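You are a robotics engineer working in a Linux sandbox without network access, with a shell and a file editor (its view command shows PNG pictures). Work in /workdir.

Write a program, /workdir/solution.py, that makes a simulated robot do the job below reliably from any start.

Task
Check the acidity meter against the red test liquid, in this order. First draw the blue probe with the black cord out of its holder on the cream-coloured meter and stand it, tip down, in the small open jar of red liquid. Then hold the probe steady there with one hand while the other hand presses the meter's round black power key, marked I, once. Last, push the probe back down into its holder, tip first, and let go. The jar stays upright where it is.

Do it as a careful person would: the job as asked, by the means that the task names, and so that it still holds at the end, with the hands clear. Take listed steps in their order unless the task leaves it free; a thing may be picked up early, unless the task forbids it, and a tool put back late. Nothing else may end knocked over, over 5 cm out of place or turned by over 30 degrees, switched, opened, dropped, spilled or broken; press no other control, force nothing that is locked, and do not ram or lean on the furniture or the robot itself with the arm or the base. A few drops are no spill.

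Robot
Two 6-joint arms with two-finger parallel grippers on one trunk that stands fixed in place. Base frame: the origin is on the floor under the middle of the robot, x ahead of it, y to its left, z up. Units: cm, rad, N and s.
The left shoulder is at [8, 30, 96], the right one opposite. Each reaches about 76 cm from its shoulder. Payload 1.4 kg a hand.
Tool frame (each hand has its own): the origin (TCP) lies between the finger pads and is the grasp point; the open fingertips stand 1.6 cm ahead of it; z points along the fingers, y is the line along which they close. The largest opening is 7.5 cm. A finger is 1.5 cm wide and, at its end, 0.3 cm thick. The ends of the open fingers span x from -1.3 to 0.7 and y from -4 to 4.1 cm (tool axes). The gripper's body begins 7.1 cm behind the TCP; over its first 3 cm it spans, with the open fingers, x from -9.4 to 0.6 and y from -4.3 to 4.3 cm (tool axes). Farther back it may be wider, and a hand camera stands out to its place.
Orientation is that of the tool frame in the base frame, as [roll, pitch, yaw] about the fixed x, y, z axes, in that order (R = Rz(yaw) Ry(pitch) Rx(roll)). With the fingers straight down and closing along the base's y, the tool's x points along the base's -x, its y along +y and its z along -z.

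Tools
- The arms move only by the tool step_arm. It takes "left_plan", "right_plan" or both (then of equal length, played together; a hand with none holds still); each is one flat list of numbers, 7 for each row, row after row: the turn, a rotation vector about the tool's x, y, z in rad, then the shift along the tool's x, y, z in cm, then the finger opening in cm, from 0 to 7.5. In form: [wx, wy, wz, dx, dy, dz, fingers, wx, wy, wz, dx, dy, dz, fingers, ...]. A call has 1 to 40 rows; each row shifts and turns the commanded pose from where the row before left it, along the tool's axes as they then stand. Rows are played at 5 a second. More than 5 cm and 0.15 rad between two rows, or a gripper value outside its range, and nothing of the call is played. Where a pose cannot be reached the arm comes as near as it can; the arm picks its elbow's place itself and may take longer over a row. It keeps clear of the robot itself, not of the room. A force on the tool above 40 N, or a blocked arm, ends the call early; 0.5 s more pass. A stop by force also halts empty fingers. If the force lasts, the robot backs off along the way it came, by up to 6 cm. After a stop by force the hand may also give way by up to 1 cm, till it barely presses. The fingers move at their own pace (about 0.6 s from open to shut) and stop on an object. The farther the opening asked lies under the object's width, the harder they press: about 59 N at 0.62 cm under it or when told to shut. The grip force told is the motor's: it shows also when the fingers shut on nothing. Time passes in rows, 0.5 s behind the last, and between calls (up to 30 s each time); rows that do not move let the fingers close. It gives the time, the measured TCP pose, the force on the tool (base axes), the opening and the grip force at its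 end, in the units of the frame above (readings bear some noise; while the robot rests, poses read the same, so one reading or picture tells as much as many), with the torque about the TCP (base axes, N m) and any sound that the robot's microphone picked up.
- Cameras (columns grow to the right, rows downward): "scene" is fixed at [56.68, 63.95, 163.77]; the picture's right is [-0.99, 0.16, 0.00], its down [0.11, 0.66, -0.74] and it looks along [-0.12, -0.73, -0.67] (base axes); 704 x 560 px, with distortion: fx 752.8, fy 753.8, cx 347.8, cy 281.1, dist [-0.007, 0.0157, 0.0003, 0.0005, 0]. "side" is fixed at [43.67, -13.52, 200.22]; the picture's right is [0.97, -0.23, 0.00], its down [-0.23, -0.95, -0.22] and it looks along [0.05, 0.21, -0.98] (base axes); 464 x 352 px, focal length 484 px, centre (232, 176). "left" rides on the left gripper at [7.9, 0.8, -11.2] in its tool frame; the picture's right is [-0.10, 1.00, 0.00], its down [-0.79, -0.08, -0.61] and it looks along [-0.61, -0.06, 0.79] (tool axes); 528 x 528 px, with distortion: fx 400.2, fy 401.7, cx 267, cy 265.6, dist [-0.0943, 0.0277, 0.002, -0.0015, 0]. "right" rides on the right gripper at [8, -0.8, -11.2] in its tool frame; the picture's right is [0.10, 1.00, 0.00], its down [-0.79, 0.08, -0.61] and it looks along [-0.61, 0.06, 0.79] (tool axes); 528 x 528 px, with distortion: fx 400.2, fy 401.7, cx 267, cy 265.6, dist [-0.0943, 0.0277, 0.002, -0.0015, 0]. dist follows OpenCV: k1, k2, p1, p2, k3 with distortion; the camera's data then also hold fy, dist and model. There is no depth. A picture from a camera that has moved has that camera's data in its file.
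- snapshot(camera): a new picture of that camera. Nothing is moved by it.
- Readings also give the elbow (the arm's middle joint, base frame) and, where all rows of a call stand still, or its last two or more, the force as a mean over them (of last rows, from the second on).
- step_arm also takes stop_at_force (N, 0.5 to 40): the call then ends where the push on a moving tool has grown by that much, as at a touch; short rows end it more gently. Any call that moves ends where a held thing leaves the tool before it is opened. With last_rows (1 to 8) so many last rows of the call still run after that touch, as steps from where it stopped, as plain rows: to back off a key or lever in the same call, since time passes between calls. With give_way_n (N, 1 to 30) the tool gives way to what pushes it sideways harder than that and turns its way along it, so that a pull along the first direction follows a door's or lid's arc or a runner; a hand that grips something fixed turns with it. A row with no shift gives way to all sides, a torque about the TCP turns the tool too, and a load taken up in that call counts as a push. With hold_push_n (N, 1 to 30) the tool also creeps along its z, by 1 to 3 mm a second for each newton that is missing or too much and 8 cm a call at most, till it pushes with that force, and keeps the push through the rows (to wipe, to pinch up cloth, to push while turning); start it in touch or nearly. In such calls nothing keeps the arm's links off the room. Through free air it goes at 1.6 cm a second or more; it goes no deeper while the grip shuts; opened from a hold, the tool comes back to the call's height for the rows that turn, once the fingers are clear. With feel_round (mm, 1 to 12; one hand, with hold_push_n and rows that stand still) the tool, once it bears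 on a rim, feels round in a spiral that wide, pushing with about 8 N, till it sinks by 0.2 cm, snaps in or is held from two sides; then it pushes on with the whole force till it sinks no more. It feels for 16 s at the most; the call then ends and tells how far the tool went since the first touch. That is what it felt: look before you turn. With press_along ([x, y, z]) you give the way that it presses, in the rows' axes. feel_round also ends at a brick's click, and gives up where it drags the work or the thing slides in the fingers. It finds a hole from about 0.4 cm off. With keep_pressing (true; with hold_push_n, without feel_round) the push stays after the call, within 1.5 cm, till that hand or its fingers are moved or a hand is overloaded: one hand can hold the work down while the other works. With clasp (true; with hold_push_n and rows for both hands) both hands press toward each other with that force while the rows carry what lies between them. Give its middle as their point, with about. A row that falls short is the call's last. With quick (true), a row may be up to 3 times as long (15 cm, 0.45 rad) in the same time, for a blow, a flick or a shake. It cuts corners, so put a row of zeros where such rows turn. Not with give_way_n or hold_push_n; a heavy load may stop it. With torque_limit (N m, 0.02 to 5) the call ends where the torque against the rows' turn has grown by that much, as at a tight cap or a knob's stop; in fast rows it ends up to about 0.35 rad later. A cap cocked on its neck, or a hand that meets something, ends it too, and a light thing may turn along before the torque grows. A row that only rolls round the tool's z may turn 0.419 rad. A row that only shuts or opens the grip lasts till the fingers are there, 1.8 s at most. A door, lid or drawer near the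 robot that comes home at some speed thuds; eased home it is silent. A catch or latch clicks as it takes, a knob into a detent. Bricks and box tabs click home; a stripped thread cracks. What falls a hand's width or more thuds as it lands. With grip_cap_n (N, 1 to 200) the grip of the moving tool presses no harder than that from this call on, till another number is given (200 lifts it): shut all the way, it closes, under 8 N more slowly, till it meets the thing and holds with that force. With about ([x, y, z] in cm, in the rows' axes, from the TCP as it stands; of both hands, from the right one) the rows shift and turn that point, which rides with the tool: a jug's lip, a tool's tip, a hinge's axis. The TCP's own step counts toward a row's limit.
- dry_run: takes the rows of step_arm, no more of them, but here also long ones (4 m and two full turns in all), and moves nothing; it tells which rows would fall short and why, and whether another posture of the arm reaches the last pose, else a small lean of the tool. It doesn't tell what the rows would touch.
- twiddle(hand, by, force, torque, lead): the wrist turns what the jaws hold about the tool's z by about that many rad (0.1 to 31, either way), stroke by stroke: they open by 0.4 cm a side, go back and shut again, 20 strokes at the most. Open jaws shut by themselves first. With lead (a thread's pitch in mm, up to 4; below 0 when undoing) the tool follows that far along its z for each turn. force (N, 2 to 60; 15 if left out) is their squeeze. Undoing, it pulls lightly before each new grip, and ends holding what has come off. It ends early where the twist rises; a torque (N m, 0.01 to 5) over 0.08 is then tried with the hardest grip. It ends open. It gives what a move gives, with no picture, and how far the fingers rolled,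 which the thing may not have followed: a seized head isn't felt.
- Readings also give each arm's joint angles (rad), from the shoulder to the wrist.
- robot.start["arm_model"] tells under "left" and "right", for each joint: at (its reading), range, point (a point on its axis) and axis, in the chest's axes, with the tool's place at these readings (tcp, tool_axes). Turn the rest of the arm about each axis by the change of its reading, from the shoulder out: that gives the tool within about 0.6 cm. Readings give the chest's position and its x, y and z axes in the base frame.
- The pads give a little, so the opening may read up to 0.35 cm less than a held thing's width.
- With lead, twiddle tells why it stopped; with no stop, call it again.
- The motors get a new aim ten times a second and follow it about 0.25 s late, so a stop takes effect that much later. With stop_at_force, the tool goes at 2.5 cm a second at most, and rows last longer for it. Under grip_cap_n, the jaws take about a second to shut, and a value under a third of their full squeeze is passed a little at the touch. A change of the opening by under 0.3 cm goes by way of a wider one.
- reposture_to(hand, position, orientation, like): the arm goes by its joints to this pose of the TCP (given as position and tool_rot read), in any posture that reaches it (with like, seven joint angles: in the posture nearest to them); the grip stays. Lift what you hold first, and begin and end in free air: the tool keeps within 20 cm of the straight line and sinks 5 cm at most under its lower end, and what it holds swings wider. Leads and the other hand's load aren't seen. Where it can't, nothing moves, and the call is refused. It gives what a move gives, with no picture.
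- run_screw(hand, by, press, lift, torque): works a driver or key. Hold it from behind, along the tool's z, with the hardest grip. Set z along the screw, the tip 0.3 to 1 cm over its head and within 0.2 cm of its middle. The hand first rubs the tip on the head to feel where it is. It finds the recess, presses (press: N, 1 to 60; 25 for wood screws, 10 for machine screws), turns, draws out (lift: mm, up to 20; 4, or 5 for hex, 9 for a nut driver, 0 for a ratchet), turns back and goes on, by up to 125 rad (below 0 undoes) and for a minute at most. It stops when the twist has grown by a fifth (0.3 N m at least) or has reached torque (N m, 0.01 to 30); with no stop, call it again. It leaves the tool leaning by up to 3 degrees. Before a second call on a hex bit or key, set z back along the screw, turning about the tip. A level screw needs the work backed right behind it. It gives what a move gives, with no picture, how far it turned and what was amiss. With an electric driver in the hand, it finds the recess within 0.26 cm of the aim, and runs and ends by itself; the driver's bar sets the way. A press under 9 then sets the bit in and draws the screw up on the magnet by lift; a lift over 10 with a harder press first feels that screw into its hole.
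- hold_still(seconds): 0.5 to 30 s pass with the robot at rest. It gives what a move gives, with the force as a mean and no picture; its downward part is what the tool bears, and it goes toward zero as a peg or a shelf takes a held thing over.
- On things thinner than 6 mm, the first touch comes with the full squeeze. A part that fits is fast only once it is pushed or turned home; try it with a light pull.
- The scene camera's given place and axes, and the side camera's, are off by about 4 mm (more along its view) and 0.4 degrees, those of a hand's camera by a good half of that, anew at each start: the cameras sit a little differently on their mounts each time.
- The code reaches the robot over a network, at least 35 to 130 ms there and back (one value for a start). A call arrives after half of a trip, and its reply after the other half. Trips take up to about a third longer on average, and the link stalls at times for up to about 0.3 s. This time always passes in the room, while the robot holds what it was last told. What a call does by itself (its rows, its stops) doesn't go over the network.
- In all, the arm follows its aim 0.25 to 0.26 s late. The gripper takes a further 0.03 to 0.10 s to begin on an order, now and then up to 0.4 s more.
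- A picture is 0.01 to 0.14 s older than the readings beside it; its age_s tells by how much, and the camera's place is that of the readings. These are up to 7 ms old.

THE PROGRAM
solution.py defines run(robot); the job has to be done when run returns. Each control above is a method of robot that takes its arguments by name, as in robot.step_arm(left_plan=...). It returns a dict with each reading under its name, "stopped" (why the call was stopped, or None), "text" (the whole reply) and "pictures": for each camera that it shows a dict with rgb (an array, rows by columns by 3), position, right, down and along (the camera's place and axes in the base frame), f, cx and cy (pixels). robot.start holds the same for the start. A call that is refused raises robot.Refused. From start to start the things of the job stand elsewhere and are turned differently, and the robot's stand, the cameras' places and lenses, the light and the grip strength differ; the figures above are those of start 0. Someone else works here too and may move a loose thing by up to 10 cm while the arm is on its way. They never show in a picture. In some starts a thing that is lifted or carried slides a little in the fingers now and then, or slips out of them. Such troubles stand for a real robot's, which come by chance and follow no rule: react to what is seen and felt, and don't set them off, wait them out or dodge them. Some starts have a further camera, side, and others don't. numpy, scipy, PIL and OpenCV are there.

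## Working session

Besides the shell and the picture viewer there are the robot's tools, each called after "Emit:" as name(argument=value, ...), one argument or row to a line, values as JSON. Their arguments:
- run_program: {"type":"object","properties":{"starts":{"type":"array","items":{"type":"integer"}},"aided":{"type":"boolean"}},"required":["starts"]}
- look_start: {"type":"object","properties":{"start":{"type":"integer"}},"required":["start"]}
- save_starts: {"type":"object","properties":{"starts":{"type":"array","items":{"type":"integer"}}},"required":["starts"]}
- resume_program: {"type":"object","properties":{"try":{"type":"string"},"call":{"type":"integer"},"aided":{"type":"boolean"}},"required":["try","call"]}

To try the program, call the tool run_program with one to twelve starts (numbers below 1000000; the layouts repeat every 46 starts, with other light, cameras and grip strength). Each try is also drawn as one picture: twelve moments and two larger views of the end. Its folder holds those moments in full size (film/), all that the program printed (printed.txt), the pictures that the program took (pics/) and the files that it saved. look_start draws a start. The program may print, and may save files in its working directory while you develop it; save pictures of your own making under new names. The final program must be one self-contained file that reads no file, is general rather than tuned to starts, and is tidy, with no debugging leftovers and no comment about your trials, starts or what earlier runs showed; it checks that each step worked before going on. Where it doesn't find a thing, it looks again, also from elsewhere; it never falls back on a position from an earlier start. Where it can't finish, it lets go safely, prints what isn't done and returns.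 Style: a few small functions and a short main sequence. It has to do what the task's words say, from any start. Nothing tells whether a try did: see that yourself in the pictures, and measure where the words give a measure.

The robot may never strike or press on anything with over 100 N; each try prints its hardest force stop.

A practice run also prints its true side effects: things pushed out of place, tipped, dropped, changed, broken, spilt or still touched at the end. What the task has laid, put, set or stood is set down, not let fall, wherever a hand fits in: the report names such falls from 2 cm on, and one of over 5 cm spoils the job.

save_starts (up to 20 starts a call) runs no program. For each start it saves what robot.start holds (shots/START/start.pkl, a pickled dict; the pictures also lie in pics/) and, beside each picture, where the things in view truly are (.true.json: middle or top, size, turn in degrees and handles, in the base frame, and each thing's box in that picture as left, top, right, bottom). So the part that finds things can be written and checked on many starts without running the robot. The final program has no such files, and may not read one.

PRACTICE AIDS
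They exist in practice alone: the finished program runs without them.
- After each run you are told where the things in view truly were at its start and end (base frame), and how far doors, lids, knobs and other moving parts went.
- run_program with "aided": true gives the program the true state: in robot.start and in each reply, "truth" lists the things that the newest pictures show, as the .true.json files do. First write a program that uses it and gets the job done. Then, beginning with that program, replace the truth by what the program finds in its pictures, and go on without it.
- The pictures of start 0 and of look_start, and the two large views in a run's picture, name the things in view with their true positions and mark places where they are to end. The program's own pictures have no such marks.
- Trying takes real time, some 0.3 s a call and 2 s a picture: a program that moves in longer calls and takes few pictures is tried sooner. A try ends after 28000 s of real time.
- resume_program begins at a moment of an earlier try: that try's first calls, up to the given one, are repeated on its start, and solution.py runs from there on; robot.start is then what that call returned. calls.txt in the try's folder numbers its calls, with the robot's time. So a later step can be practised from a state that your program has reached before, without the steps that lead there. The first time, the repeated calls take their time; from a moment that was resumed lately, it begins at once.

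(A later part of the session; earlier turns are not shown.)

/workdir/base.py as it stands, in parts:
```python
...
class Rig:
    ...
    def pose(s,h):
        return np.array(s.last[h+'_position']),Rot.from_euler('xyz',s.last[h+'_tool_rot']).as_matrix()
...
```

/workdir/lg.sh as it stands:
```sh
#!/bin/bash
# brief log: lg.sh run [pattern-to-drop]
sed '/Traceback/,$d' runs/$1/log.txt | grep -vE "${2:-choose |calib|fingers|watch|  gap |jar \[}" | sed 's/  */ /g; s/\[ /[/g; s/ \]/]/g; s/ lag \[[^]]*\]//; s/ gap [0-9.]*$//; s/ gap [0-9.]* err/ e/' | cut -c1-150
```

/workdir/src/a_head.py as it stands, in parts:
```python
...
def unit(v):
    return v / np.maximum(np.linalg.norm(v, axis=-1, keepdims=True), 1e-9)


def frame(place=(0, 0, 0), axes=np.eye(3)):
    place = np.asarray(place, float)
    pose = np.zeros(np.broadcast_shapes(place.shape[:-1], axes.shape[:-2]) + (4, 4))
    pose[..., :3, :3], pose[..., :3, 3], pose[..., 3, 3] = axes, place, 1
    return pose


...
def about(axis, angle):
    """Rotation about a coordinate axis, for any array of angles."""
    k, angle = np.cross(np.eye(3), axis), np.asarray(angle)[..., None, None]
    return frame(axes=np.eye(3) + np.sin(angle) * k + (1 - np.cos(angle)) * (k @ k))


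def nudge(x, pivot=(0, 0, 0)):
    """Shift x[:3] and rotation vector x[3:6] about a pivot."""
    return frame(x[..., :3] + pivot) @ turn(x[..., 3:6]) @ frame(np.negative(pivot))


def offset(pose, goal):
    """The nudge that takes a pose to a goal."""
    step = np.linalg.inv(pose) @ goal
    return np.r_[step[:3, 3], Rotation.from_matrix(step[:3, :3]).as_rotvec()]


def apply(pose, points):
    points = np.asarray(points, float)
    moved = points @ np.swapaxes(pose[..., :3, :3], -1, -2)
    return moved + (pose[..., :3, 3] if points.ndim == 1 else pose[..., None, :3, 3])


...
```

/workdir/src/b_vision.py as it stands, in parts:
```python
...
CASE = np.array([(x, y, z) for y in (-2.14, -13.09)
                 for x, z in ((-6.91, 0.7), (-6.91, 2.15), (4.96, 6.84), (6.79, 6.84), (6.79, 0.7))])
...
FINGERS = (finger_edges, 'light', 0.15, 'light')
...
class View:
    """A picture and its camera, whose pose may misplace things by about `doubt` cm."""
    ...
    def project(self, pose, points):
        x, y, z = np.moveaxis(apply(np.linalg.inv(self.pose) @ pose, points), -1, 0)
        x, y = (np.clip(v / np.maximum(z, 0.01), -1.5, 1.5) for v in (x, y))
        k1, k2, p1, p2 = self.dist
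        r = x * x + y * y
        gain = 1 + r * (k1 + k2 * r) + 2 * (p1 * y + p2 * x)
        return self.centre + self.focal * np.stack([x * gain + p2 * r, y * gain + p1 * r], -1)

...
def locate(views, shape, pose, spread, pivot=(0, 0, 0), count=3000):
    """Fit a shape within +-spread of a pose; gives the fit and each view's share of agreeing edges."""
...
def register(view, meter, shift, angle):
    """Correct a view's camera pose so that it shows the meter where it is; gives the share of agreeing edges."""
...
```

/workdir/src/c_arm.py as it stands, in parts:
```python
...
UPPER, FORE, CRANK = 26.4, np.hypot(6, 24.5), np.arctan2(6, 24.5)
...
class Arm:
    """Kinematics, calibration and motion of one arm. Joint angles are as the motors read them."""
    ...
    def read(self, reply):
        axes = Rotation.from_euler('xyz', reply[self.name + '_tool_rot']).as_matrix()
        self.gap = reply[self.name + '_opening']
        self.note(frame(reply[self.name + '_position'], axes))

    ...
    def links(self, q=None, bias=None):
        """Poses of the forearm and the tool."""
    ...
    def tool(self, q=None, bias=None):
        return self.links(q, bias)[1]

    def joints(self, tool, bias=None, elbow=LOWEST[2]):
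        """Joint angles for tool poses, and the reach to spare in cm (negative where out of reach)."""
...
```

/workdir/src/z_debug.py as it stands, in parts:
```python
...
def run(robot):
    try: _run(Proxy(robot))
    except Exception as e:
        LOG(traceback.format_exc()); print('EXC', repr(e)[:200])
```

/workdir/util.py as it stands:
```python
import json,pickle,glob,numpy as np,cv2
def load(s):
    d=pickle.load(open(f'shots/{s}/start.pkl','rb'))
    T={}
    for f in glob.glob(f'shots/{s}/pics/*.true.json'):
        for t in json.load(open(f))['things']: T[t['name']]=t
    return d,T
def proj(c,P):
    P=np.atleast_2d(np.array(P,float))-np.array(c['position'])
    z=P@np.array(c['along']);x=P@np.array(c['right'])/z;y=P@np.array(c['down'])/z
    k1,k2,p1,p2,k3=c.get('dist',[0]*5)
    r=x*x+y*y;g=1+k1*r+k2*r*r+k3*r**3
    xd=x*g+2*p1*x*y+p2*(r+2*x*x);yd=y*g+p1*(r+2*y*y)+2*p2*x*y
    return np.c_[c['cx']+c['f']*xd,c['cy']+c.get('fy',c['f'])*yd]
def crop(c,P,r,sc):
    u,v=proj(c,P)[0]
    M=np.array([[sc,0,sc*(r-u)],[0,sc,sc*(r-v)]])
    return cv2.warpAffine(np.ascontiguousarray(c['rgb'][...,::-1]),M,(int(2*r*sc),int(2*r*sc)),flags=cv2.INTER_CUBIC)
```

```bash
cd /workdir; grep -E "TROUBLE|clear_hands|put_back| probe " runs/029_start145/log.txt | awk '$1>79' | sed 's/  */ /g' | cut -c1-140 | grep -v "find_jar" | head -24; echo ==== 103;  ./lg.sh 029_start103 "fingers|ink|  gap|jar \[|watch|calib|choose|meter\?|steer" | sed -n '/put_back/,$p' | head -75
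```

```text
 82 194 probe [-0.22 -0.48 8.45] tip [-0.22 -0.44 0.95] tilt 0.3 [0. 0.02 0.04] TRUE [-27.9 8.7 7.6] tilt 20
 82 194 probe [-28.09 8.59 8.04] tip [-29.51 7.46 0.76] tilt 14.0 [0.12 0.79 0.1 ] TRUE [-27.9 8.7 7.6] tilt 20
 82 194 TROUBLE take the probe is not to be seen 
 82 194 clear_hands
 85 208 TROUBLE choose the left arm has no room there 
 91 223 probe [-0.29 -0.43 8.45] tip [-0.28 -0.42 0.95] tilt 0.1 [0. 0.04 0.06] TRUE [-27.9 8.7 7.6] tilt 20
 91 223 probe [-28.29 8.74 8.05] tip [-30.12 7.92 0.82] tilt 15.5 [0.15 0.75 0.04] TRUE [-27.9 8.7 7.6] tilt 20
 91 223 TROUBLE take the probe is not to be seen 
 91 223 clear_hands
 94 237 put_back
 94 237 TROUBLE choose the left arm has no room there 
100 253 probe [-0.21 -0.49 8.45] tip [-0.2 -0.43 0.95] tilt 0.4 [0. 0.02 0.06] TRUE [-27.9 8.7 7.6] tilt 20
100 253 probe [-28.27 8.76 7.94] tip [-30.1 8.01 0.71] tilt 15.3 [0.19 0.77 0.04] TRUE [-27.9 8.7 7.6] tilt 20
107 269 probe [-28.58 8.59 17.16] tip [-30.85 7.41 10.11] tilt 19.9 [0.58 1. 0.27] TRUE [-28.1 8.5 16.9] tilt 20
113 289 probe [-1.04 -0.22 20.22] tip [-0.43 0.01 12.75] tilt 5.0 [0.6 1. 0.79] TRUE [-0.9 -0.3 20.3] tilt 6
124 303 probe [-0.5 -0.22 16.51] tip [-0.24 -0.14 9.01] tilt 2.1 [0.6 0.98 0.52] TRUE [-0.2 -0.4 16.5] tilt 3
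131 310 probe [ 0.02 -0.2 15.57] tip [ 0.46 -0.15 8.08] tilt 3.4 [0.62 1. 0.52] TRUE [ 0.1 -0.3 15.6] tilt 3
142 340 probe [-1.16 -0.28 19.23] tip [-0.82 -0.07 11.74] tilt 3.0 [0.62 0.98 0.25] TRUE [-1. -0.4 19.3] tilt 4
150 349 probe [-0.59 -0.35 17.65] tip [-0.29 -0.13 10.16] tilt 2.8 [0.62 0.98 0.12] TRUE [-0.4 -0.4 17.6] tilt 3
159 360 probe [-0.03 -0.33 15.59] tip [ 0.23 -0.19 8.1 ] tilt 2.2 [0.62 1. 0. ] TRUE [ 0.1 -0.4 15.6] tilt 3
171 390 probe [-1.07 -0.5 19.3 ] tip [-0.48 -0.43 11.82] tilt 4.5 [0.6 1. 0.98] TRUE [-0.8 -0.6 19.3] tilt 4
181 401 probe [-0.6 -0.07 16.74] tip [-0.22 -0.05 9.25] tilt 2.9 [0.6 1. 0.98] TRUE [-0.4 -0.2 16.7] tilt 3
188 409 probe [-0.25 0.13 14.21] tip [-0.16 0.09 6.72] tilt 0.7 [0.27 0.88 0.85] TRUE [-0.1 0. 14.2] tilt 1
192 415 probe [-0.13 -0.04 8.36] tip [-0.04 0.02 0.86] tilt 0.8 [0.38 0.42 0.48] TRUE [ 0.1 -0.1 8.5] tilt 1
==== 103
113 220 put_back
115 228 follow r [-21.12 -4.7 16.88] [54. 47. 0.] e [0.18 -0.14 0.13]
115 228 change_hands left right
115 228 let_go left
117 236 follow l [-17.73 10.11 12.81] [-54. 7. -1.] e [0.04 -0.13 -0.56]
120 236 probe [0.01 0.04 8.45] tip [0. 0.05 0.95] tilt 0.1 [0. 0.02 0.] TRUE [-13.6 4.3 7.9] tilt 0
120 236 probe [-13.57 4.74 7.8] tip [-13.63 4.89 0.3] tilt 1.2 [0.46 0.73 0.1] TRUE [-13.6 4.3 7.9] tilt 0
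122 244 follow l [-23.4 13.49 16.65] [-46. 46. -0.] e [0.12 -0.13 -0.37]
125 244 TROUBLE find_jar the jar is not to be seen [0.06 0.11 0.]
125 244 probe [0.43 -0.06 8.44] tip [0.24 -0.04 0.94] tilt 1.5 [0.02 0.02 0.] TRUE [-13.6 4.3 7.9] tilt 0
125 244 probe [-13.66 4.44 7.92] tip [-13.57 4.73 0.42] tilt 2.3 [0.42 0.71 0.08] TRUE [-13.6 4.3 7.9] tilt 0
125 244 take right
127 256 follow r [-19.17 1.28 13.18] [28. 5. 1.] e [0.06 -0.06 -0.05]
130 256 probe [-0.29 -0.4 8.45] tip [-0.21 -0.3 0.95] tilt 0.9 [0. 0.06 0.] TRUE [-13.6 4.3 7.9] tilt 0
130 256 probe [-13.63 4.34 7.88] tip [-13.66 4.32 0.38] tilt 0.2 [0.44 0.58 0.31] TRUE [-13.6 4.3 7.9] tilt 0
131 262 follow r [-13.74 4.14 12.8] [27. 6. 0.] e [0.1 -0.09 0.09]
133 270 follow r [-13.48 4.42 1.51] [36. 7. 0.] e [-0.03 -0.06 -0.19]
133 270 settle_in_jar right
134 272 follow r [-13.39 4.36 0.61] [36. 7. 0.] e [0.09 -0.14 -0.29]
141 278 probe [-12.45 4.08 7.63] tip [-12.27 3.96 0.14] tilt 1.7 [0.56 0.65 0.31] TRUE [-13.1 4.7 7.9] tilt 1
141 278 held [-0.36 0.55 12.77] pitch 6
141 278 lift_out right
142 283 follow r [-12.89 4.31 8.65] [36. 6. 0.] e [0.16 -0.21 -0.74]
146 285 probe [-13.37 4.4 17.23] tip [-13.4 4.44 9.73] tilt 0.4 [0.56 1. 0.5] TRUE [-13.3 4.5 17.2] tilt 0
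146 285 held [-0.16 -0.18 12.62] pitch 6
146 285 stand_in_holder right
146 285 line_up right
147 292 follow l [-49.75 47.33 24.61] [20. 60. 5.] e [0.16 -0.14 0.08]
148 299 follow r [-0.11 -0.43 11.94] [19. 3. -1.] e [0.28 -0.23 -0.75]
149 306 follow l [-15.81 7.99 16.38] [-34. 37. 1.] e [0.28 0.07 0.44]
152 306 probe [-0.54 -0.68 19.39] tip [-0.24 -0.61 11.9] tilt 2.3 [0.56 1. 0.54] TRUE [-0.5 -0.7 19.4] tilt 3
152 306 held [-0.07 0. 12.77] pitch 5
165 321 probe [-0.22 -0.1 16.84] tip [-0.21 -0.08 9.34] tilt 0.2 [0.56 1. 0.54] TRUE [-0.2 -0.1 16.9] tilt 1
165 321 held [-0.08 -0.03 12.7] pitch 5
174 332 TROUBLE find_jar the jar is not to be seen [0. 0.03 0.36]
174 332 probe [-0.01 0.16 13.86] tip [-0.28 0.04 6.37] tilt 2.3 [0.56 0.83 0.54] TRUE [0. 0.2 13.9] tilt 2
174 332 held [-0.07 -0.08 12.66] pitch 6
175 341 follow r [0.04 -0.2 0.93] [20. 6. -0.] e [0.1 -0.18 -0.02]
178 341 TROUBLE find_jar the jar is not to be seen [0. 0.06 0.]
178 341 probe [0.56 -0.33 8.47] tip [1.09 -0.56 0.99] tilt 4.4 [0.38 0.44 0.15] TRUE [0. 0. 8.5] tilt 1
178 341 held [-0.31 -0.02 12.7] pitch 9
178 341 clear_hands
179 343 stand_in_jar right
179 343 line_up right
180 350 follow l [-49.84 47.4 24.64] [19. 60. 5.] e [-0.02 -0.18 0.03]
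182 361 follow r [-13.72 4.24 11.69] [27. 6. 3.] e [0.04 -0.08 -0.36]
183 366 follow l [-25.18 14.32 16.99] [-43. 43. -0.] e [0.31 -0.09 0.04]
186 366 METER [0.21 1.21 -0.] 0.5
186 366 probe [-14.67 4.29 19.34] tip [-15. 4.71 11.86] tilt 4.0 [0.56 0.98 0.52] TRUE [-14.7 4.4 19.3] tilt 3
186 366 held [-0.18 -0.22 12.58] pitch 5
187 370 follow r [-13.55 4.18 9.77] [27. 6. -1.] e [0.02 -0.3 -0.23]
193 374 probe [-13.31 4.19 16.61] tip [-13.31 4.06 9.11] tilt 1.0 [0.56 0.96 0.5] TRUE [-13.3 4.2 16.6] tilt 1
193 374 held [-0.11 -0.09 12.55] pitch 6
194 376 settle_in_jar right
195 382 follow r [-13.31 4.31 0.84] [27. 6. -0.] e [0.11 -0.17 -0.06]
199 384 probe [-13.14 4.19 7.9] tip [-13.06 4.05 0.4] tilt 1.2 [0.54 0.62 0.38] TRUE [-13.3 4.3 7.9] tilt 1
199 384 held [-0.27 0.01 12.53] pitch 6
199 384 let_go right
201 392 follow r [-19.47 0.98 13.65] [26. 7. -0.] e [0.11 -0.11 -0.05]
202 400 follow r [-49.2 -32.2 24.91] [-16. 58. 4.] e [0.14 -0.03 0.19]
203 405 follow l [-49.85 47.42 24.56] [20. 60. 5.] e [-0.01 -0.16 -0.04]
204 405 TROUBLE put_back the probe has not stayed in its holder 
204 405 clear_hands
205 405 put_back
205 405 fetch
206 412 follow l [-20.42 14.74 17.58] [-43. 48. 1.] e [0.28 -0.12 0.07]
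206 412 take right
209 427 follow r [-21.29 3.17 12.43] [-18. -6. 26.] e [0.1 -0.23 0.23]
212 427 probe [-0.4 0.17 8.49] tip [-0.22 0.25 0.99] tilt 1.5 [0.12 0. 0.02] TRUE [-13.3 4.3 7.9] tilt 0
212 427 probe [-13.3 4.2 7.91] tip [-13.15 4.16 0.41] tilt 1.2 [0.44 0.75 0.83] TRUE [-13.3 4.3 7.9] tilt 0
213 435 follow r [-18.95 1.23 13.24] [28. 5. -1.] e [0. -0.02 -0.05]
216 435 probe [0.49 1.18 8.8] tip [0.32 1.07 1.3] tilt 1.5 [0. 0.02 0.06] TRUE [-13.3 4.3 7.9] tilt 0
216 435 probe [-13.3 4.26 7.9] tip [-13.19 4.28 0.4] tilt 0.9 [0.44 0.69 0.48] TRUE [-13.3 4.3 7.9] tilt 0
217 441 follow r [-13.63 3.97 13.03] [28. 4. -1.] e [0.04 -0.11 0.31]
218 444 lift_out right
```

```bash
cd /workdir
cat t5.py | head -20; cat > calset.py <<'E'
import sys,glob,json,pickle,re,os
exec(''.join(open(f'src/{p}.py').read() for p in['a_head','b_vision','c_arm']))
from util import load
def pic(f):
    d=json.load(open(f[:-4]+'.json')); d['rgb']=cv2.imread(f)[...,::-1].copy(); return d
class R: pass
r=R(); r.start=load(0)[0]
arms={n:Arm(r,n,s) for n,s in(('left',1),('right',-1))}
def one(run):
    L=open(run+'/log.txt').read()
    O={}
    out=[]
    s=int(run.split('start')[1]); T=load(s%46)[1]; meter=frame(np.array(T['meter probe']['centre'])*[1,1,0]+[0,0,90])
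    for n,arm in arms.items():
        last=None;fing=None;D=np.eye(4)
        for f in sorted(glob.glob(f'{run}/pics/*_{n}.png')):
            v=View(pic(f),0.2); raw=v.pose.copy()
            if fing is None:
                tool,(share,)=locate([v],FINGERS,raw@np.linalg.inv(arm.given_mount),[0.8,0.8,0.8,0,0,0]); fing=(np.linalg.inv(tool)@raw,share)
            if last is not None and np.linalg.norm(raw[:3,3]-last[:3,3])<2: continue
            last=raw
            px=v.project(meter,CASE)
            if ((px>-30)&(px<560)).all(1).mean()<0.6: continue
            sh=register(v,meter,2.5,0.11)
            if sh>0.6:
                sh=register(v,meter,0.3,0.015)
                q=arm.joints(raw@np.linalg.inv(arm.given_mount),np.zeros(9),0)[0]
                out.append(dict(run=run,arm=n,f=f,q=q,cam=v.pose,share=sh,meter=meter,mount=arm.given_mount,fing=fing))
    return out
if __name__=='__main__':
    ms=[np.linalg.inv(frame(d['left_position'],Rotation.from_euler('xyz',d['left_tool_rot']).as_matrix()))@View(d['pictures']['left'],0).pose for d in [load(k)[0] for k in range(5)]]
    print(np.round([offset(ms[0],m) for m in ms],3))
    from multiprocessing import Pool
    with Pool(2) as p: S=sum(p.map(one,sorted(glob.glob('runs/02[679]*'))),[])
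    pickle.dump(S,open('calset.pkl','wb')); print(len(S))
E
export OMP_NUM_THREADS=1 OPENBLAS_NUM_THREADS=1; time python calset.py
```

```text
from t3 import *
import json
def pic(run,n):
    d=json.load(open(f'runs/{run}/pics/{n}.json')); d['rgb']=cv2.imread(f'runs/{run}/pics/{n}.png')[...,::-1].copy(); return d
if __name__=='__main__':
    d,T=load(0); print({k:v for k,v in T.items() if 'meter' in k})
[[-0.    -0.     0.     0.     0.     0.   ]
 [-0.006 -0.172 -0.09  -0.001 -0.     0.001]
 [-0.011 -0.089 -0.11  -0.001 -0.003 -0.001]
 [ 0.013 -0.133 -0.076 -0.001  0.001 -0.001]
 [ 0.096 -0.078 -0.043  0.    -0.001 -0.   ]]
283
real	0m47.765s
user	1m27.193s
sys	0m1.667s
```

```bash
cd /workdir; cat > calfit.py <<'E'
from calset import *
np.set_printoptions(precision=2,suppress=True,linewidth=200)
S=pickle.load(open('calset.pkl','rb'))
G={}
for s in S: G.setdefault((s['run'],s['arm']),[]).append(s)
def grav(q):
    a1=q[...,1];a2=a1+q[...,2];a3=a2+q[...,3]
    return np.stack([np.sin(a1),np.sin(a2-CRANK),np.sin(a3)],-1)
def res(x,g,ss,arm):
    q=np.array([s['q'] for s in ss]); cam=np.array([s['cam'] for s in ss]); marks=apply(ss[0]['meter'],CASE)
    seen=apply(np.linalg.inv(cam),marks)
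    dq=np.zeros_like(q); w=grav(q)
    dq[:,1]=w@g[:3]; dq[:,2]=w[:,1:]@g[3:5]; dq[:,3]=w[:,2]*g[5]
    t=arm.tool(q+dq,np.r_[x[:6],0,0,0])@ss[0]['mount']@nudge(x[6:12])
    return apply(t,seen)-marks
def fit(g,ss,arm,sm=(0.3,0.005)):
    f=lambda x:np.r_[res(x,g,ss,arm).ravel()/0.3,x[:6]/0.04,x[6:9]/sm[0],x[9:]/sm[1]]
    r=least_squares(f,np.zeros(12),loss='soft_l1');return r
def total(g):
    return np.concatenate([fit(g,ss,arms[k[1]]).fun for k,ss in G.items() if len(ss)>=4])
if __name__=='__main__':
    print(sorted(len(v) for v in G.values()))
    g=np.zeros(6); r0=total(g); print('no grav',(r0**2).sum())
    for it in range(2):
        J=np.array([(total(g+1e-3*e)-r0)/1e-3 for e in np.eye(6)]).T
        g=g-np.linalg.solve(J.T@J+np.eye(6)/0.05**2,J.T@r0+g/0.05**2); r0=total(g); print('grav',np.degrees(g),(r0**2).sum())
    for gg in (np.zeros(6),g):
        Xs=np.array([fit(gg,ss,arms[k[1]]).x for k,ss in G.items() if len(ss)>=4])
        print('joint mean',np.degrees(Xs[:,:6]).mean(0),'sd',np.degrees(Xs[:,:6]).std(0)); print('mount mean',Xs[:,6:9].mean(0),np.degrees(Xs[:,9:]).mean(0),'sd',Xs[:,6:9].std(0),np.degrees(Xs[:,9:]).std(0))
        e=np.concatenate([res(fit(gg,ss,arms[k[1]]).x,gg,ss,arms[k[1]]).mean(1) for k,ss in G.items() if len(ss)>=4]); print('resid',np.percentile(np.linalg.norm(e,axis=1),[50,90,100]))
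    F=np.array([offset(ss[0]['mount'],ss[0]['fing'][0])[:3] for k,ss in G.items() if len(ss)>=4]); print('fingers mean',F.mean(0),'sd',F.std(0),'corr',[np.corrcoef(F[:,i],Xs[:,6+i])[0,1].round(2) for i in range(3)])
E
export OMP_NUM_THREADS=1 OPENBLAS_NUM_THREADS=1; time python calfit.py
```

```text
[1, 2, 2, 2, 2, 2, 2, 2, 2, 2, 2, 2, 2, 2, 2, 2, 2, 2, 2, 2, 2, 2, 3, 3, 3, 3, 3, 4, 5, 5, 5, 5, 5, 6, 6, 6, 6, 6, 6, 7, 7, 7, 7, 7, 7, 7, 7, 7, 7, 7, 8, 8, 8, 8, 8, 8, 8, 9, 9, 9]
no grav 1949.8520373862636
grav [ 0.16  1.   -0.15  0.5  -0.32  1.8 ] 1702.3566622809797
grav [ 0.18  1.1  -0.2   0.5  -0.32  1.94] 1701.2963775713688
joint mean [ 0.12  0.71 -0.68  0.78  0.43  0.31] sd [0.56 0.7  0.98 1.59 1.22 2.07]
mount mean [ 0.01  0.24 -0.2 ] [-0.19 -0.05 -0.04] sd [0.24 0.22 0.61] [0.63 0.25 0.13]
resid [0.16 0.3  1.1 ]
joint mean [ 0.17 -0.68 -0.88 -0.41  0.53  0.36] sd [0.57 0.81 1.04 1.65 1.3  2.09]
mount mean [-0.01  0.1  -0.02] [0.07 0.   0.01] sd [0.27 0.21 0.58] [0.48 0.14 0.1 ]
resid [0.15 0.27 1.1 ]
fingers mean [-0.04 -0.04 -0.02] sd [0.13 0.17 0.25] corr [np.float64(0.42), np.float64(0.43), np.float64(0.62)]
real	0m36.454s
user	0m36.245s
sys	0m0.028s
```

```bash
cd /workdir; cat > calfit2.py <<'E'
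from calfit import *
g0=np.radians([0.18,1.1,-0.2,0.5,-0.32,1.94])
def geo(ss):
    cam=np.array([s['cam'] for s in ss]); marks=apply(ss[0]['meter'],CASE); v=marks.mean(0)-cam[:,:3,3]; d=np.linalg.norm(v,axis=1); return v/d[:,None],d
def fit2(ss,arm,g,free,c=(0,0)):
    u,d=geo(ss)
    def raw(x):
        e=res(np.r_[x[:12]],g,ss,arm)
        q=np.array([s['q'] for s in ss]); fa,t=arm.links(q,np.zeros(9))
        up=unit(fa[:,:3,3]-arm.base)
        e=e+(u*(d*(x[12]+c[0])+c[1]*d*d/1000)[:,None]+x[13]*up+x[14]*fa[:,:3,2])[:,None]
        return e
    sp=np.r_[[0.015,0.015,0.02,0.03,0.03,0.04],[0.2]*3,[0.004]*3,free]
    f=lambda x:np.r_[raw(x).ravel()/0.3,x/sp]
    r=least_squares(f,np.zeros(15),loss='soft_l1',x_scale=sp);return r,raw(r.x),u,d
for name,free in (('none',(1e-5,1e-3,1e-3)),('scale',(0.02,1e-3,1e-3)),('links',(1e-5,0.5,0.5))):
    R_=[fit2(ss,arms[k[1]],g0,free) for k,ss in G.items() if len(ss)>=4]
    print(name,round(sum(2*r[0].cost for r in R_)),'mean',np.mean([r[0].x[12:] for r in R_],0)*[100,1,1],'sd',np.std([r[0].x[12:] for r in R_],0)*[100,1,1])
    if name!='links':
        al=np.concatenate([(r[1].mean(1)*r[2]).sum(1) for r in R_]);d=np.concatenate([r[3] for r in R_]);la=np.concatenate([np.linalg.norm(np.cross(r[1].mean(1),r[2]),axis=1) for r in R_])
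        for lo,hi in((0,18),(18,27),(27,33),(33,45),(45,99)):
            m=(d>lo)&(d<=hi);print('  ',lo,hi,m.sum(),'range %.2f %.2f lat %.2f'%(al[m].mean(),al[m].std(),np.sqrt((la[m]**2).mean())))
    if name=='scale': print([(k[0][5:8]+k[0][14:]+k[1][0],round(100*r[0].x[12],1)) for (k,ss),r in zip([(k,ss) for k,ss in G.items() if len(ss)>=4],R_)])
E
export OMP_NUM_THREADS=1 OPENBLAS_NUM_THREADS=1; time python calfit2.py 2>&1 | sed 's/np.float64//g' | cut -c1-900; python - <<'E'
from util import load
import numpy as np
print([(round(load(k)[0]['pictures']['right']['f'],1),round(load(k)[0]['pictures']['right']['dist'][0],3)) for k in range(8)])
E
```

```text
/workdir/calfit2.py:22: RuntimeWarning: Mean of empty slice.
  m=(d>lo)&(d<=hi);print('  ',lo,hi,m.sum(),'range %.2f %.2f lat %.2f'%(al[m].mean(),al[m].std(),np.sqrt((la[m]**2).mean())))
numpy/_core/_methods.py:144: RuntimeWarning: invalid value encountered in scalar divide
  ret = ret.dtype.type(ret / rcount)
numpy/_core/_methods.py:222: RuntimeWarning: Degrees of freedom <= 0 for slice
  ret = _var(a, axis=axis, dtype=dtype, out=out, ddof=ddof,
numpy/_core/_methods.py:180: RuntimeWarning: invalid value encountered in divide
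  arrmean = um.true_divide(arrmean, div, out=arrmean,
numpy/_core/_methods.py:214: RuntimeWarning: invalid value encountered in scalar divide
  ret = ret.dtype.type(ret / rcount)
none 1418 mean [ 0.  0. -0.] sd [0. 0. 0.]
   0 18 0 range nan nan lat nan
   18 27 72 range 0.02 0.10 lat 0.18
   27 33 26 range -0.05 0.06 lat 0.14
   33 45 96 range -0.02 0.10 lat 0.18
   45 99 31 range 0.02 0.17 lat 0.26
scale 1305 mean [0.33 0.   0.  ] sd [0.91 0.   0.  ]
   0 18 0 range nan nan lat nan
   18 27 72 range 0.01 0.10 lat 0.18
   27 33 26 range -0.04 0.04 lat 0.14
   33 45 96 range -0.01 0.09 lat 0.18
   45 99 31 range -0.00 0.14 lat 0.24
[('02610r', (1.3)), ('02612r', (-1.0)), ('02614r', (0.9)), ('02617r', (1.8)), ('02628r', (0.2)), ('0263l', (0.9)), ('0263r', (1.0)), ('0264l', (-0.1)), ('0264r', (0.0)), ('0269l', (-1.4)), ('027105r', (1.9)), ('027107r', (-0.2)), ('027108r', (-0.5)), ('027110r', (1.1)), ('027111r', (-0.1)), ('027112r', (0.8)), ('027113r', (1.2)), ('027114r', (0.3)), ('027115r', (0.7)), ('027116r', (1.3)), ('02799l', (-2.4)), ('02799r', (0.5)), ('029103l', (0.0)), ('029103r', (0.1)), ('029114r', (0.6)), ('029145l', (0.2)), ('029163r', (0.2)), ('029164r', (1.0)), ('029165l', (-0.9)), ('029165r', (-0.3)), ('029167r', (-0.2)), ('029168r', (0.4)), ('029170r', (1.3))]
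links 1161 mean [ 0.    0.15 -0.14] sd [0.   0.21 0.38]
[(400.2, np.float64(-0.094)), (400.2, np.float64(-0.094)), (400.2, np.float64(-0.094)), (400.2, np.float64(-0.094)), (400.2, np.float64(-0.094)), (400.2, np.float64(-0.094)), (400.2, np.float64(-0.094)), (400.2, np.float64(-0.094))]
real	0m9.149s
user	0m9.039s
sys	0m0.065s
```

```bash
cd /workdir; cat > calcv.py <<'E'
from calfit import *
rng=np.random.default_rng(1)
g0=np.radians([0.18,1.1,-0.2,0.5,-0.32,1.94])
def model(arm,q,x,mount,g):
    dq=np.zeros_like(q); w=grav(q); dq[:,1]=w@g[:3]; dq[:,2]=w[:,1:]@g[3:5]; dq[:,3]=w[:,2]*g[5]
    fa,t=arm.links(q+dq,x[:9]); t=t.copy(); t[:,:3,3]+=x[9]*fa[:,:3,2]
    return t@mount
def cv(sp,g=np.zeros(6),fing=True,far=True,ntr=2,wl=5,w0=1.5):
    E=[]
    for k,ss in G.items():
        arm=arms[k[1]]
        err=frame(np.r_[rng.normal(size=2)*0.7,0]); m=ss[0]['meter']; W=err@m@about(Z,rng.normal()*0.006)@np.linalg.inv(m)
        cam=W@np.array([s['cam'] for s in ss]); marks=apply(W@m,CASE); q=np.array([s['q'] for s in ss]); seen=apply(np.linalg.inv(cam),marks)
        d=np.linalg.norm(seen.mean(1),axis=1); mount=ss[0]['fing'][0] if fing else ss[0]['mount']
        near=np.flatnonzero(d<50)
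        if len(near)<=ntr: continue
        n=near[ntr-1]+1
        w=np.r_[np.full(n-1,w0),wl]*((d[:n]<50) | far)
        f=lambda x:np.r_[(w[:,None,None]*(apply(model(arm,q[:n],x,mount,g),seen[:n])-marks)).ravel(),x/sp]
        x=least_squares(f,np.zeros(10)).x
        p=model(arm,q[n:],x,mount,g)
        for j in range(len(p)):
            if d[n+j]<27:
                tcp=np.linalg.inv(mount)[:3,3]
                e=apply(p[j],tcp)-apply(cam[n+j],tcp); u=unit((cam[n+j][:3,3]-arm.base)*(1,1,0)); E.append([e@u,e@np.cross(Z,u),e[2]]); break
    E=np.array(E); return f'n {len(E)} mean {E.mean(0)} rms {np.sqrt((E**2).mean(0))} max {abs(E).max(0)}'
now=np.r_[[0.04]*6,0.8,0.8,0.4,1e-3]; new=np.r_[0.015,0.018,0.022,0.03,0.03,0.04,0.8,0.8,0.2,1e-3]; lk=np.r_[new[:9],0.45]
for name,kw in (('now',dict(sp=now)),('now nofar',dict(sp=now,far=False)),('now nofing',dict(sp=now,fing=False)),('new',dict(sp=new)),('new grav',dict(sp=new,g=g0)),('link',dict(sp=lk)),('link grav',dict(sp=lk,g=g0)),('link grav w',dict(sp=lk,g=g0,wl=2)),('new w',dict(sp=new,wl=2)),('new w nofar',dict(sp=new,wl=2,far=False))):
    rng=np.random.default_rng(1); print(name,cv(**kw))
E
export OMP_NUM_THREADS=1 OPENBLAS_NUM_THREADS=1; time python calcv.py
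```

```text
now n 26 mean [ 0.03 -0.14  0.07] rms [0.25 0.23 0.24] max [0.83 0.46 0.94]
now nofar n 26 mean [ 0.04 -0.16  0.08] rms [0.25 0.24 0.24] max [0.83 0.46 0.94]
now nofing n 26 mean [ 0.06 -0.15  0.08] rms [0.21 0.25 0.25] max [0.52 0.57 0.9 ]
new n 26 mean [ 0.02 -0.13  0.06] rms [0.25 0.24 0.23] max [0.81 0.44 0.91]
new grav n 26 mean [-0.02 -0.12 -0.08] rms [0.24 0.23 0.23] max [0.85 0.42 0.75]
link n 26 mean [ 0.02 -0.14  0.06] rms [0.24 0.24 0.24] max [0.81 0.44 0.92]
link grav n 26 mean [-0.02 -0.12 -0.06] rms [0.24 0.23 0.24] max [0.85 0.43 0.76]
link grav w n 26 mean [-0.08 -0.17 -0.08] rms [0.3  0.26 0.25] max [0.96 0.43 0.77]
new w n 26 mean [-0.06 -0.19  0.03] rms [0.31 0.27 0.24] max [0.94 0.46 0.92]
new w nofar n 26 mean [-0.05 -0.21  0.03] rms [0.31 0.29 0.24] max [0.94 0.5  0.92]
real	0m4.987s
user	0m4.893s
sys	0m0.058s
```

```bash
cd /workdir; grep "calib right" runs/029_start167/log.txt | sed 's/  */ /g' | cut -c1-130 | head -8; grep "calib left" runs/029_start145/log.txt | sed 's/  */ /g' | cut -c1-130 | head -6; grep -h "^ *[0-9]* *[0-9]* *held" runs/029_start1{45,67,68,70,63,64}/log.txt | awk '{print $4,$5,$6,$7}' | head -0; python - <<'E'
import cv2,glob,numpy as np
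fs=[sorted(glob.glob('/workdir/runs/029_start165/pics/*scene.png'))[1],sorted(glob.glob('/workdir/runs/029_start143/pics/*scene.png'))[1]]
cv2.imwrite('/workdir/m.png',np.hstack([cv2.imread(f) for f in fs]))
E
```

```text
 7 15 calib right [0.89] before [-1.48 0.48 -4.42] [-0.8 -1.7 -1.1 -1. -0.7 0.4] [-0.06 -0.36 -0.03]
 18 45 calib right [0.99] before [ 0.7 -0.27 1.68] [-0.6 1.6 -2.8 -2.2 -0.4 0.4] [-1.7 -0.64 0.17]
 21 50 calib right [0.99] before [ 0.17 -0.32 -0.04] [-0.2 0.9 -1.9 -2.7 -0.2 0.8] [-1.59 -0.73 0.17]
 29 73 calib right [0.99] before [-0.1 0.3 -0.06] [-0.7 1. -2.1 -2.5 -0.4 0.6] [-1.62 -0.53 0.11]
 38 100 calib right [0.97] before [-0.01 0.01 -0. ] [-0.8 1. -2.1 -2.5 -0.4 0.6] [-1.64 -0.41 0.11]
 63 151 calib right [0.77] before [ 0.22 -0.34 0.18] [-0.1 1.6 -2.2 -2.8 -0.1 0.9] [-1.81 -0.82 0.39]
 96 185 calib right [0.73] before [-0.07 0.31 0.03] [-0.7 1.4 -2.1 -2.7 -0.4 0.6] [-1.79 -0.48 0.38]
111 230 calib right [0.94] before [-0.03 0.12 -0.11] [-0.6 1.1 -2. -2.7 -0.3 0.7] [-1.71 -0.61 0.21]
 11 23 calib left [0.91] before [-2.37 -1.22 -4.36] [ 1.3 -0.9 -1. -1. 1. -1.2] [0.09 0.31 0.01]
 15 34 calib left [0.87] before [0.96 0.47 1.33] [ 0.5 1.4 -1.9 -2.2 1. -2.1] [-1.01 1.13 0.26]
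 18 41 calib left [0.91] before [-0. 0.17 -0. ] [ 0.3 1.5 -2.2 -2. 1. -2.3] [-0.83 1.26 0.26]
 33 86 calib left [0.87] before [-0.02 -0.04 0.07] [ 0.5 1.6 -2.2 -2.1 0.8 -2.1] [-1.03 1.01 0.2 ]
 43 112 calib left [0.89] before [0.03 0.05 0.02] [ 0.4 1.6 -2.2 -2.1 0.8 -2.2] [-1.01 1.03 0.21]
 49 132 calib left [0.83] before [ 0.06 -0.24 0.09] [ 0.4 1.1 -1.4 -2.5 0.7 -2.3] [-0.99 1.14 0.13]
```

View /workdir/m.png

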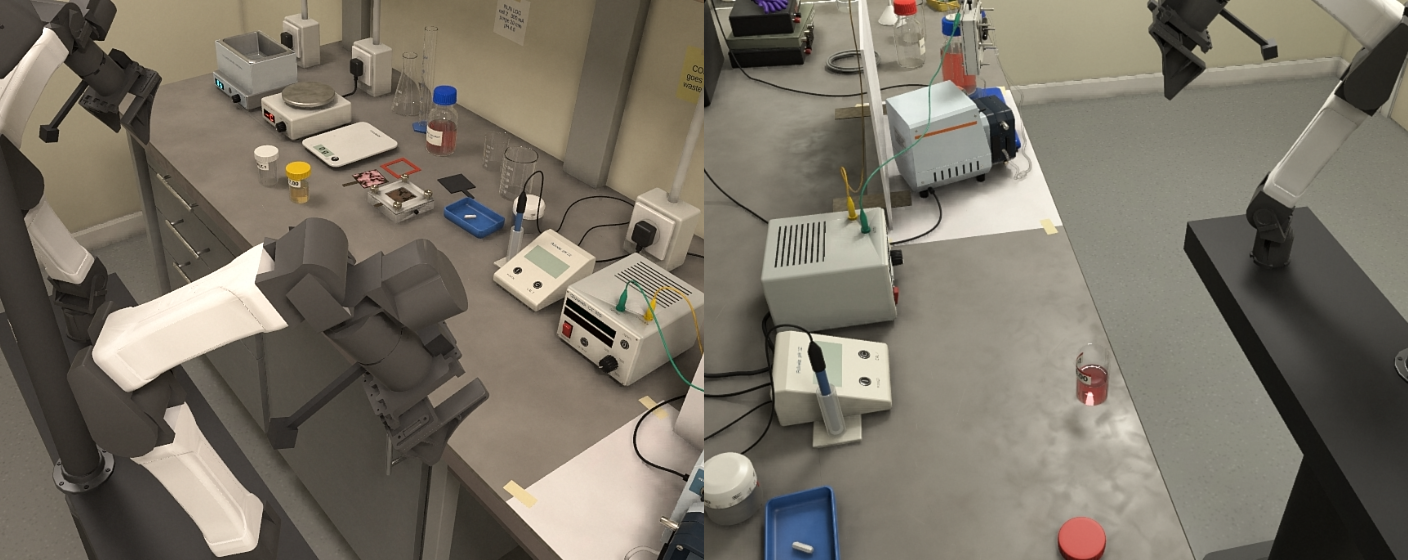

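```bash
cd /workdir; sed -i 's/^for name,free in/for name,free in [] if __name__!="__main__" else/' calfit2.py; cat > calfit3.py <<'E'
from calfit2 import *
for k,ss in G.items():
    u,d=geo(ss)
    if d.max()>52 and (d<52).sum()>=2:
        o=[]
        for sel in (ss,[s for s,x in zip(ss,d) if x<52]):
            r,e,_,dd=fit2(sel,arms[k[1]],g0,(1e-5,0.5,0.5)); o.append(f'reach {r.x[13]+r.x[14]+r.x[8]:.2f} cost {2*r.cost:.0f} j {np.degrees(r.x[1:4])}')
        print(k[0][5:8]+k[0][14:]+k[1][0],d.round(),ss[0]['q'][1:4],*o)
x=np.array([fit2([s for s,x in zip(ss,geo(ss)[1]) if x<52],arms[k[1]],g0,(1e-5,0.5,0.5))[0].x for k,ss in G.items() if (geo(ss)[1]<30).any() and len(ss)>3]);print(np.sort(x[:,13]+x[:,14]+x[:,8]))
E
export OMP_NUM_THREADS=1 OPENBLAS_NUM_THREADS=1; python calfit3.py | cut -c1-220
```

```text
02612r [31. 37. 35. 21. 19. 20. 35. 65.] [0.54 1.03 0.86] reach -0.44 cost 29 j [-0.6  -1.   -0.69] reach -0.69 cost 26 j [-0.63 -1.26 -0.68]
0263l [33. 31. 37. 67. 55. 39.] [0.87 0.76 0.52] reach 0.80 cost 34 j [-0.39  0.68 -0.31] reach 1.24 cost 11 j [-0.16 -0.07  1.46]
0269l [38. 35. 38. 55. 51. 39.] [0.77 0.73 0.74] reach -0.39 cost 12 j [-0.49 -1.09 -1.06] reach -0.27 cost 11 j [-0.85 -0.56 -1.18]
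027105l [33. 30. 53.] [0.57 1.   0.83] reach 0.28 cost 6 j [-0.23 -0.7   0.66] reach 0.38 cost 4 j [-0.3  -0.37  0.47]
027107r [29. 36. 34. 57. 20. 20. 21. 52. 34.] [0.55 1.05 0.87] reach 0.28 cost 54 j [-1.06 -0.2  -0.49] reach 0.37 cost 49 j [-0.87 -0.28 -0.41]
027108r [32. 37. 37. 56. 20. 19. 20. 35. 39.] [0.65 0.9  0.84] reach -0.52 cost 25 j [-0.73 -0.77 -1.35] reach -0.61 cost 23 j [-0.76 -1.11 -1.07]
02799l [39. 37. 38. 65. 52. 65. 39.] [0.79 0.79 0.62] reach -1.18 cost 46 j [-0.68 -1.58 -2.49] reach -1.39 cost 25 j [-0.79 -1.66 -2.6 ]
029143r [73. 32. 36.] [-0.35  1.44  1.51] reach -0.58 cost 5 j [-0.74 -1.76 -1.49] reach -0.28 cost 3 j [-1.24 -1.23 -1.29]
029145l [82. 38. 38. 39. 65. 38. 39. 43.] [-0.37  1.45  1.51] reach -1.54 cost 22 j [-1.05 -1.24 -2.97] reach -1.50 cost 19 j [-0.68 -2.42 -1.89]
029145r [73. 32. 36.] [-0.35  1.43  1.51] reach 1.05 cost 10 j [-0.5  -0.21  1.  ] reach 0.83 cost 6 j [-0.49 -0.26  0.79]
029165l [82. 80. 81. 32. 35.] [-0.36  1.44  1.51] reach -0.85 cost 44 j [-0.92 -0.82 -1.89] reach -0.60 cost 24 j [-1.29 -0.64 -1.45]
029165r [73. 73. 31. 35.] [-0.36  1.44  1.51] reach -0.44 cost 10 j [-0.15 -2.42 -1.37] reach -0.19 cost 7 j [-1.13 -1.2  -1.57]
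029167r [68. 29. 37. 37. 21. 19. 20. 36.] [-0.35  1.43  1.51] reach -1.67 cost 52 j [-0.22 -2.07 -3.12] reach -1.55 cost 44 j [-0.82 -1.43 -3.28]
029168r [62. 31. 32. 35. 20. 19. 20. 36.] [-0.35  1.43  1.52] reach 0.89 cost 30 j [-1.03 -0.2   0.5 ] reach 0.70 cost 22 j [-0.41 -0.7   0.5 ]
[-1.66 -1.55 -1.43 -1.07 -0.96 -0.69 -0.61 -0.6  -0.32 -0.16  0.13  0.37  0.46  0.49  0.55  0.61  0.61  0.61  0.63  0.7   1.07  1.1   1.11  1.27  1.54]
```

```bash
cd /workdir; cat > calfit4.py <<'E'
from calfit import *
g0=np.radians([0.18,1.1,-0.2,0.5,-0.32,1.94])
def fit4(ss,arm,g,sp):
    q=np.array([s['q'] for s in ss]); cam=np.array([s['cam'] for s in ss]); marks=apply(ss[0]['meter'],CASE); seen=apply(np.linalg.inv(cam),marks)
    dq=np.zeros_like(q); w=grav(q); dq[:,1]=w@g[:3]; dq[:,2]=w[:,1:]@g[3:5]; dq[:,3]=w[:,2]*g[5]
    def raw(x):
        fa,t=arm.links(q+dq,np.r_[x[:6],x[12:15]]); t=t.copy(); t[:,:3,3]+=x[15]*fa[:,:3,2]+x[16]*unit(fa[:,:3,3]-arm.base)
        return apply(t@nudge(x[6:12])@ss[0]['fing'][0],seen)-marks
    return least_squares(lambda x:np.r_[raw(x).ravel()/0.25,x/sp],np.zeros(17),loss='soft_l1',x_scale=sp)
J=[0.015,0.015,0.02,0.03,0.03,0.04];t=1e-4
if __name__=='__main__':
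  for name,sp in (('joints',J+[.15]*3+[.004]*3+[t]*3+[t,t]),('+links',J+[.15]*3+[.004]*3+[t]*3+[.7,.7]),('+fore',J+[.15]*3+[.004]*3+[t]*3+[.9,t]),('+upper',J+[.15]*3+[.004]*3+[t]*3+[t,.9]),('+toolx',J+[1,.15,.15]+[.004]*3+[t]*3+[t,t]),('+toolz',J+[.15,.15,1]+[.004]*3+[t]*3+[t,t]),
    ('+toolrot',J+[.15]*3+[.04]*3+[t]*3+[t,t]),('+basex',J+[.15]*3+[.004]*3+[1,t,t]+[t,t]),('+basexy',J+[.15]*3+[.004]*3+[1,1,t]+[t,t]),('+basez',J+[.15]*3+[.004]*3+[t,t,1]+[t,t]),('+tool6',J+[.6]*3+[.04]*3+[t]*3+[t,t]),('all',J+[.6]*3+[.04]*3+[.7]*3+[.5,.5])):
    R_=[fit4(ss,arms[k[1]],g0,np.array(sp)) for k,ss in G.items() if len(ss)>=5]; Xs=np.array([r.x for r in R_]); Xs[:,:6]=np.degrees(Xs[:,:6]); Xs[:,9:12]=np.degrees(Xs[:,9:12])
    ev=sum(2*r.cost+np.linalg.slogdet((r.jac*sp).T@(r.jac*sp))[1] for r in R_)
    print(name.ljust(9),round(sum(2*r.cost for r in R_)),'evid',round(ev),'sd',Xs.std(0).round(1))
E
export OMP_NUM_THREADS=1 OPENBLAS_NUM_THREADS=1; python calfit4.py | cut -c1-220
```

```text
joints    1810 evid 2890 sd [0.6 0.8 0.9 1.6 1.3 2.1 0.2 0.2 0.4 0.2 0.5 0.  0.  0.  0.  0.  0. ]
+links    1456 evid 2744 sd [0.6 0.3 0.6 1.6 1.3 2.1 0.2 0.2 0.4 0.1 0.4 0.  0.  0.  0.  0.4 0.2]
+fore     1549 evid 2760 sd [0.6 0.3 0.6 1.7 1.3 2.1 0.2 0.2 0.3 0.1 0.4 0.  0.  0.  0.  0.5 0. ]
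+upper    1625 evid 2829 sd [0.6 0.5 0.6 1.2 1.3 2.1 0.2 0.2 0.4 0.2 0.4 0.  0.  0.  0.  0.  0.4]
+toolx    1754 evid 2948 sd [0.6 0.8 1.  1.6 1.3 2.1 0.3 0.2 0.4 0.2 0.5 0.  0.  0.  0.  0.  0. ]
+toolz    1695 evid 2894 sd [0.6 0.7 0.8 1.6 1.3 2.1 0.2 0.2 0.5 0.2 0.5 0.  0.  0.  0.  0.  0. ]
+toolrot  1680 evid 3033 sd [0.6 0.8 0.9 1.4 1.2 1.4 0.2 0.2 0.4 0.4 0.7 1.2 0.  0.  0.  0.  0. ]
+basex    1389 evid 2602 sd [0.6 0.3 0.6 1.9 1.3 2.1 0.2 0.2 0.1 0.1 0.2 0.  0.8 0.  0.  0.  0. ]
+basexy   1350 evid 2631 sd [0.6 0.3 0.6 1.9 1.3 2.2 0.1 0.2 0.1 0.1 0.2 0.  0.8 0.4 0.  0.  0. ]
+basez    1745 evid 2885 sd [0.6 0.9 0.8 1.4 1.3 2.1 0.2 0.2 0.5 0.2 0.5 0.  0.  0.  0.5 0.  0. ]
+tool6    1518 evid 3092 sd [0.6 0.7 0.8 1.5 1.2 1.1 0.3 0.3 0.5 0.4 0.7 1.1 0.  0.  0.  0.  0. ]
all       1080 evid 2886 sd [0.6 0.3 0.7 1.7 1.2 1.2 0.2 0.3 0.2 0.3 0.5 1.  0.8 0.3 0.4 0.2 0.2]
```

```bash
cd /workdir; cat > t13.py <<'E'
from calfit4 import *
sp=np.array(J+[.15]*3+[.004]*3+[1,.5,.3]+[t,t])
for k,ss in G.items():
    s=int(k[0].split('start')[1])
    if len(ss)>=5:
        x=fit4(ss,arms[k[1]],g0,sp).x; arm=arms[k[1]]
        q0=ss[0]['q']*0+[0,0.08,1.52,1.53,0,0]
        e=(arm.tool(q0,np.r_[x[:6],x[12:15]])-arm.tool(q0,np.zeros(9)))[:3,3]
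        o=''
        if s<60:
            d=load(s)[0]; n=k[1]; m=d['arm_model'][n]; rd=frame(d[n+'_position'],Rotation.from_euler('xyz',d[n+'_tool_rot']).as_matrix())
            j=np.array(d[n+'_joint angles']); q=arm.joints(rd,np.zeros(9))[0]
            o=f"dq {np.degrees(j[[0,1,3,4,5,6]]-[0,0,0,0,np.pi/2,0]-q*[1,1,1,1,1,1])} pt {np.array(m['point'][1])}"
        print(s,k[1][0],'j',np.degrees(x[:6]).round(1),'base',x[12:15].round(1),'tcp err down',e.round(1),o)
E
python t13.py | cut -c1-200 | head -18
```

```text
10 r j [ 1.  -0.8 -0.5  0.6  1.5 -0.8] base [ 0.6 -0.3  0.2] tcp err down [ 0.4 -0.4  0.8] dq [ 0.05 -0.05  0.12 -0.08  0.06  0.07] pt [  7.61 -31.18   0.  ]
12 r j [ 0.3 -0.7 -1.7 -0.1  0.2  2.9] base [-0.1 -0.3 -0.1] tcp err down [ 0.4 -0.1  0.8] dq [-0.03 -0.01 -0.04  0.03  0.04 -0.01] pt [  7.62 -31.18   0.  ]
14 r j [-0.1 -0.6 -0.8  1.3  1.3  3. ] base [0.6 0.4 0.1] tcp err down [0.2 0.2 0.7] dq [-0.   -0.03  0.01 -0.    0.04  0.08] pt [  7.61 -31.18   0.  ]
17 r j [ 0.9 -0.3 -1.3  4.2  1.2  4.8] base [ 1.9 -0.4 -0.1] tcp err down [ 0.5 -0.1  0.8] dq [-0.05 -0.   -0.02 -0.   -0.02 -0.08] pt [  8.   -30.01   0.  ]
28 r j [-0.2 -0.5 -1.1 -0.2 -0.   0.9] base [-0.  -0.1  0.1] tcp err down [ 0.4 -0.1  0.7] dq [ 0.03 -0.01  0.04 -0.1   0.04 -0.06] pt [  7.62 -31.18   0.  ]
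3 l j [-0.4 -0.3  0.9 -0.1 -1.7  1.3] base [0.7 0.1 0.3] tcp err down [0.4 0.5 0.1] dq [ 0.58 -0.06  0.05 -0.08  0.62 -0.37] pt [ 8.   29.99  0.  ]
3 r j [ 0.4 -0.6 -1.3 -1.3 -0.2 -1. ] base [-0.4 -0.3  0.1] tcp err down [ 0.5 -0.1  0.8] dq [-0.02  0.05  0.02 -0.05 -0.01  0.07] pt [  8.   -29.99   0.  ]
4 l j [ 0.7 -0.5 -0.5 -0.2  1.3 -1.9] base [0.3 0.1 0.1] tcp err down [ 0.5 -0.1  0.5] dq [ 0.34  0.01  0.08 -0.01  0.79 -0.72] pt [ 8.   29.99  0.  ]
4 r j [ 0.4 -1.6  0.1 -3.7 -0.1 -0.7] base [-0.9 -0.3  0.2] tcp err down [ 0.4 -0.1  0.6] dq [-0.04  0.09 -0.05  0.1  -0.02 -0.02] pt [  8.   -30.01   0.  ]
9 l j [-0.2 -0.5 -1.2 -1.2 -1.1  2.7] base [-0.3 -0.1  0.2] tcp err down [0.6 0.4 0.8] dq [ 0.57  0.03 -0.   -0.06  0.85 -0.38] pt [ 8.   29.99  0.  ]
105 r j [ 0.9 -0.8 -0.9  0.6  1.6  0.4] base [ 0.7 -0.1  0.1] tcp err down [ 0.6 -0.1  0.7] 
107 r j [-1.2 -1.  -0.5 -0.3 -2.3  1.9] base [ 0.1 -0.2  0. ] tcp err down [0.3 0.1 0.6] 
108 r j [ 0.2 -0.7 -1.  -1.2 -0.4  2.5] base [-0.3 -0.7  0.2] tcp err down [ 0.4 -0.2  0.7] 
110 r j [ 0.4 -0.4  0.5  1.7  1.8  0. ] base [ 1.1 -0.   0.5] tcp err down [ 0.2 -0.4  0.6] 
111 r j [ 0.9 -0.8 -0.7 -1.8  2.1  0.2] base [-0.2 -0.1  0.2] tcp err down [ 0.7 -0.3  0.7] 
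112 r j [-0.9 -0.6 -0.4  1.8 -1.7  0.1] base [ 0.9 -0.   0.2] tcp err down [0.2 0.1 0.7] 
113 r j [ 0.4 -0.8 -0.3 -0.2  0.2  0.7] base [ 0.4 -0.3  0.3] tcp err down [ 0.4 -0.1  0.7] 
114 r j [ 0.8 -0.7 -0.2  1.2  2.1 -4.3] base [0.9 0.2 0.3] tcp err down [ 0.4 -0.4  0.7] 
```

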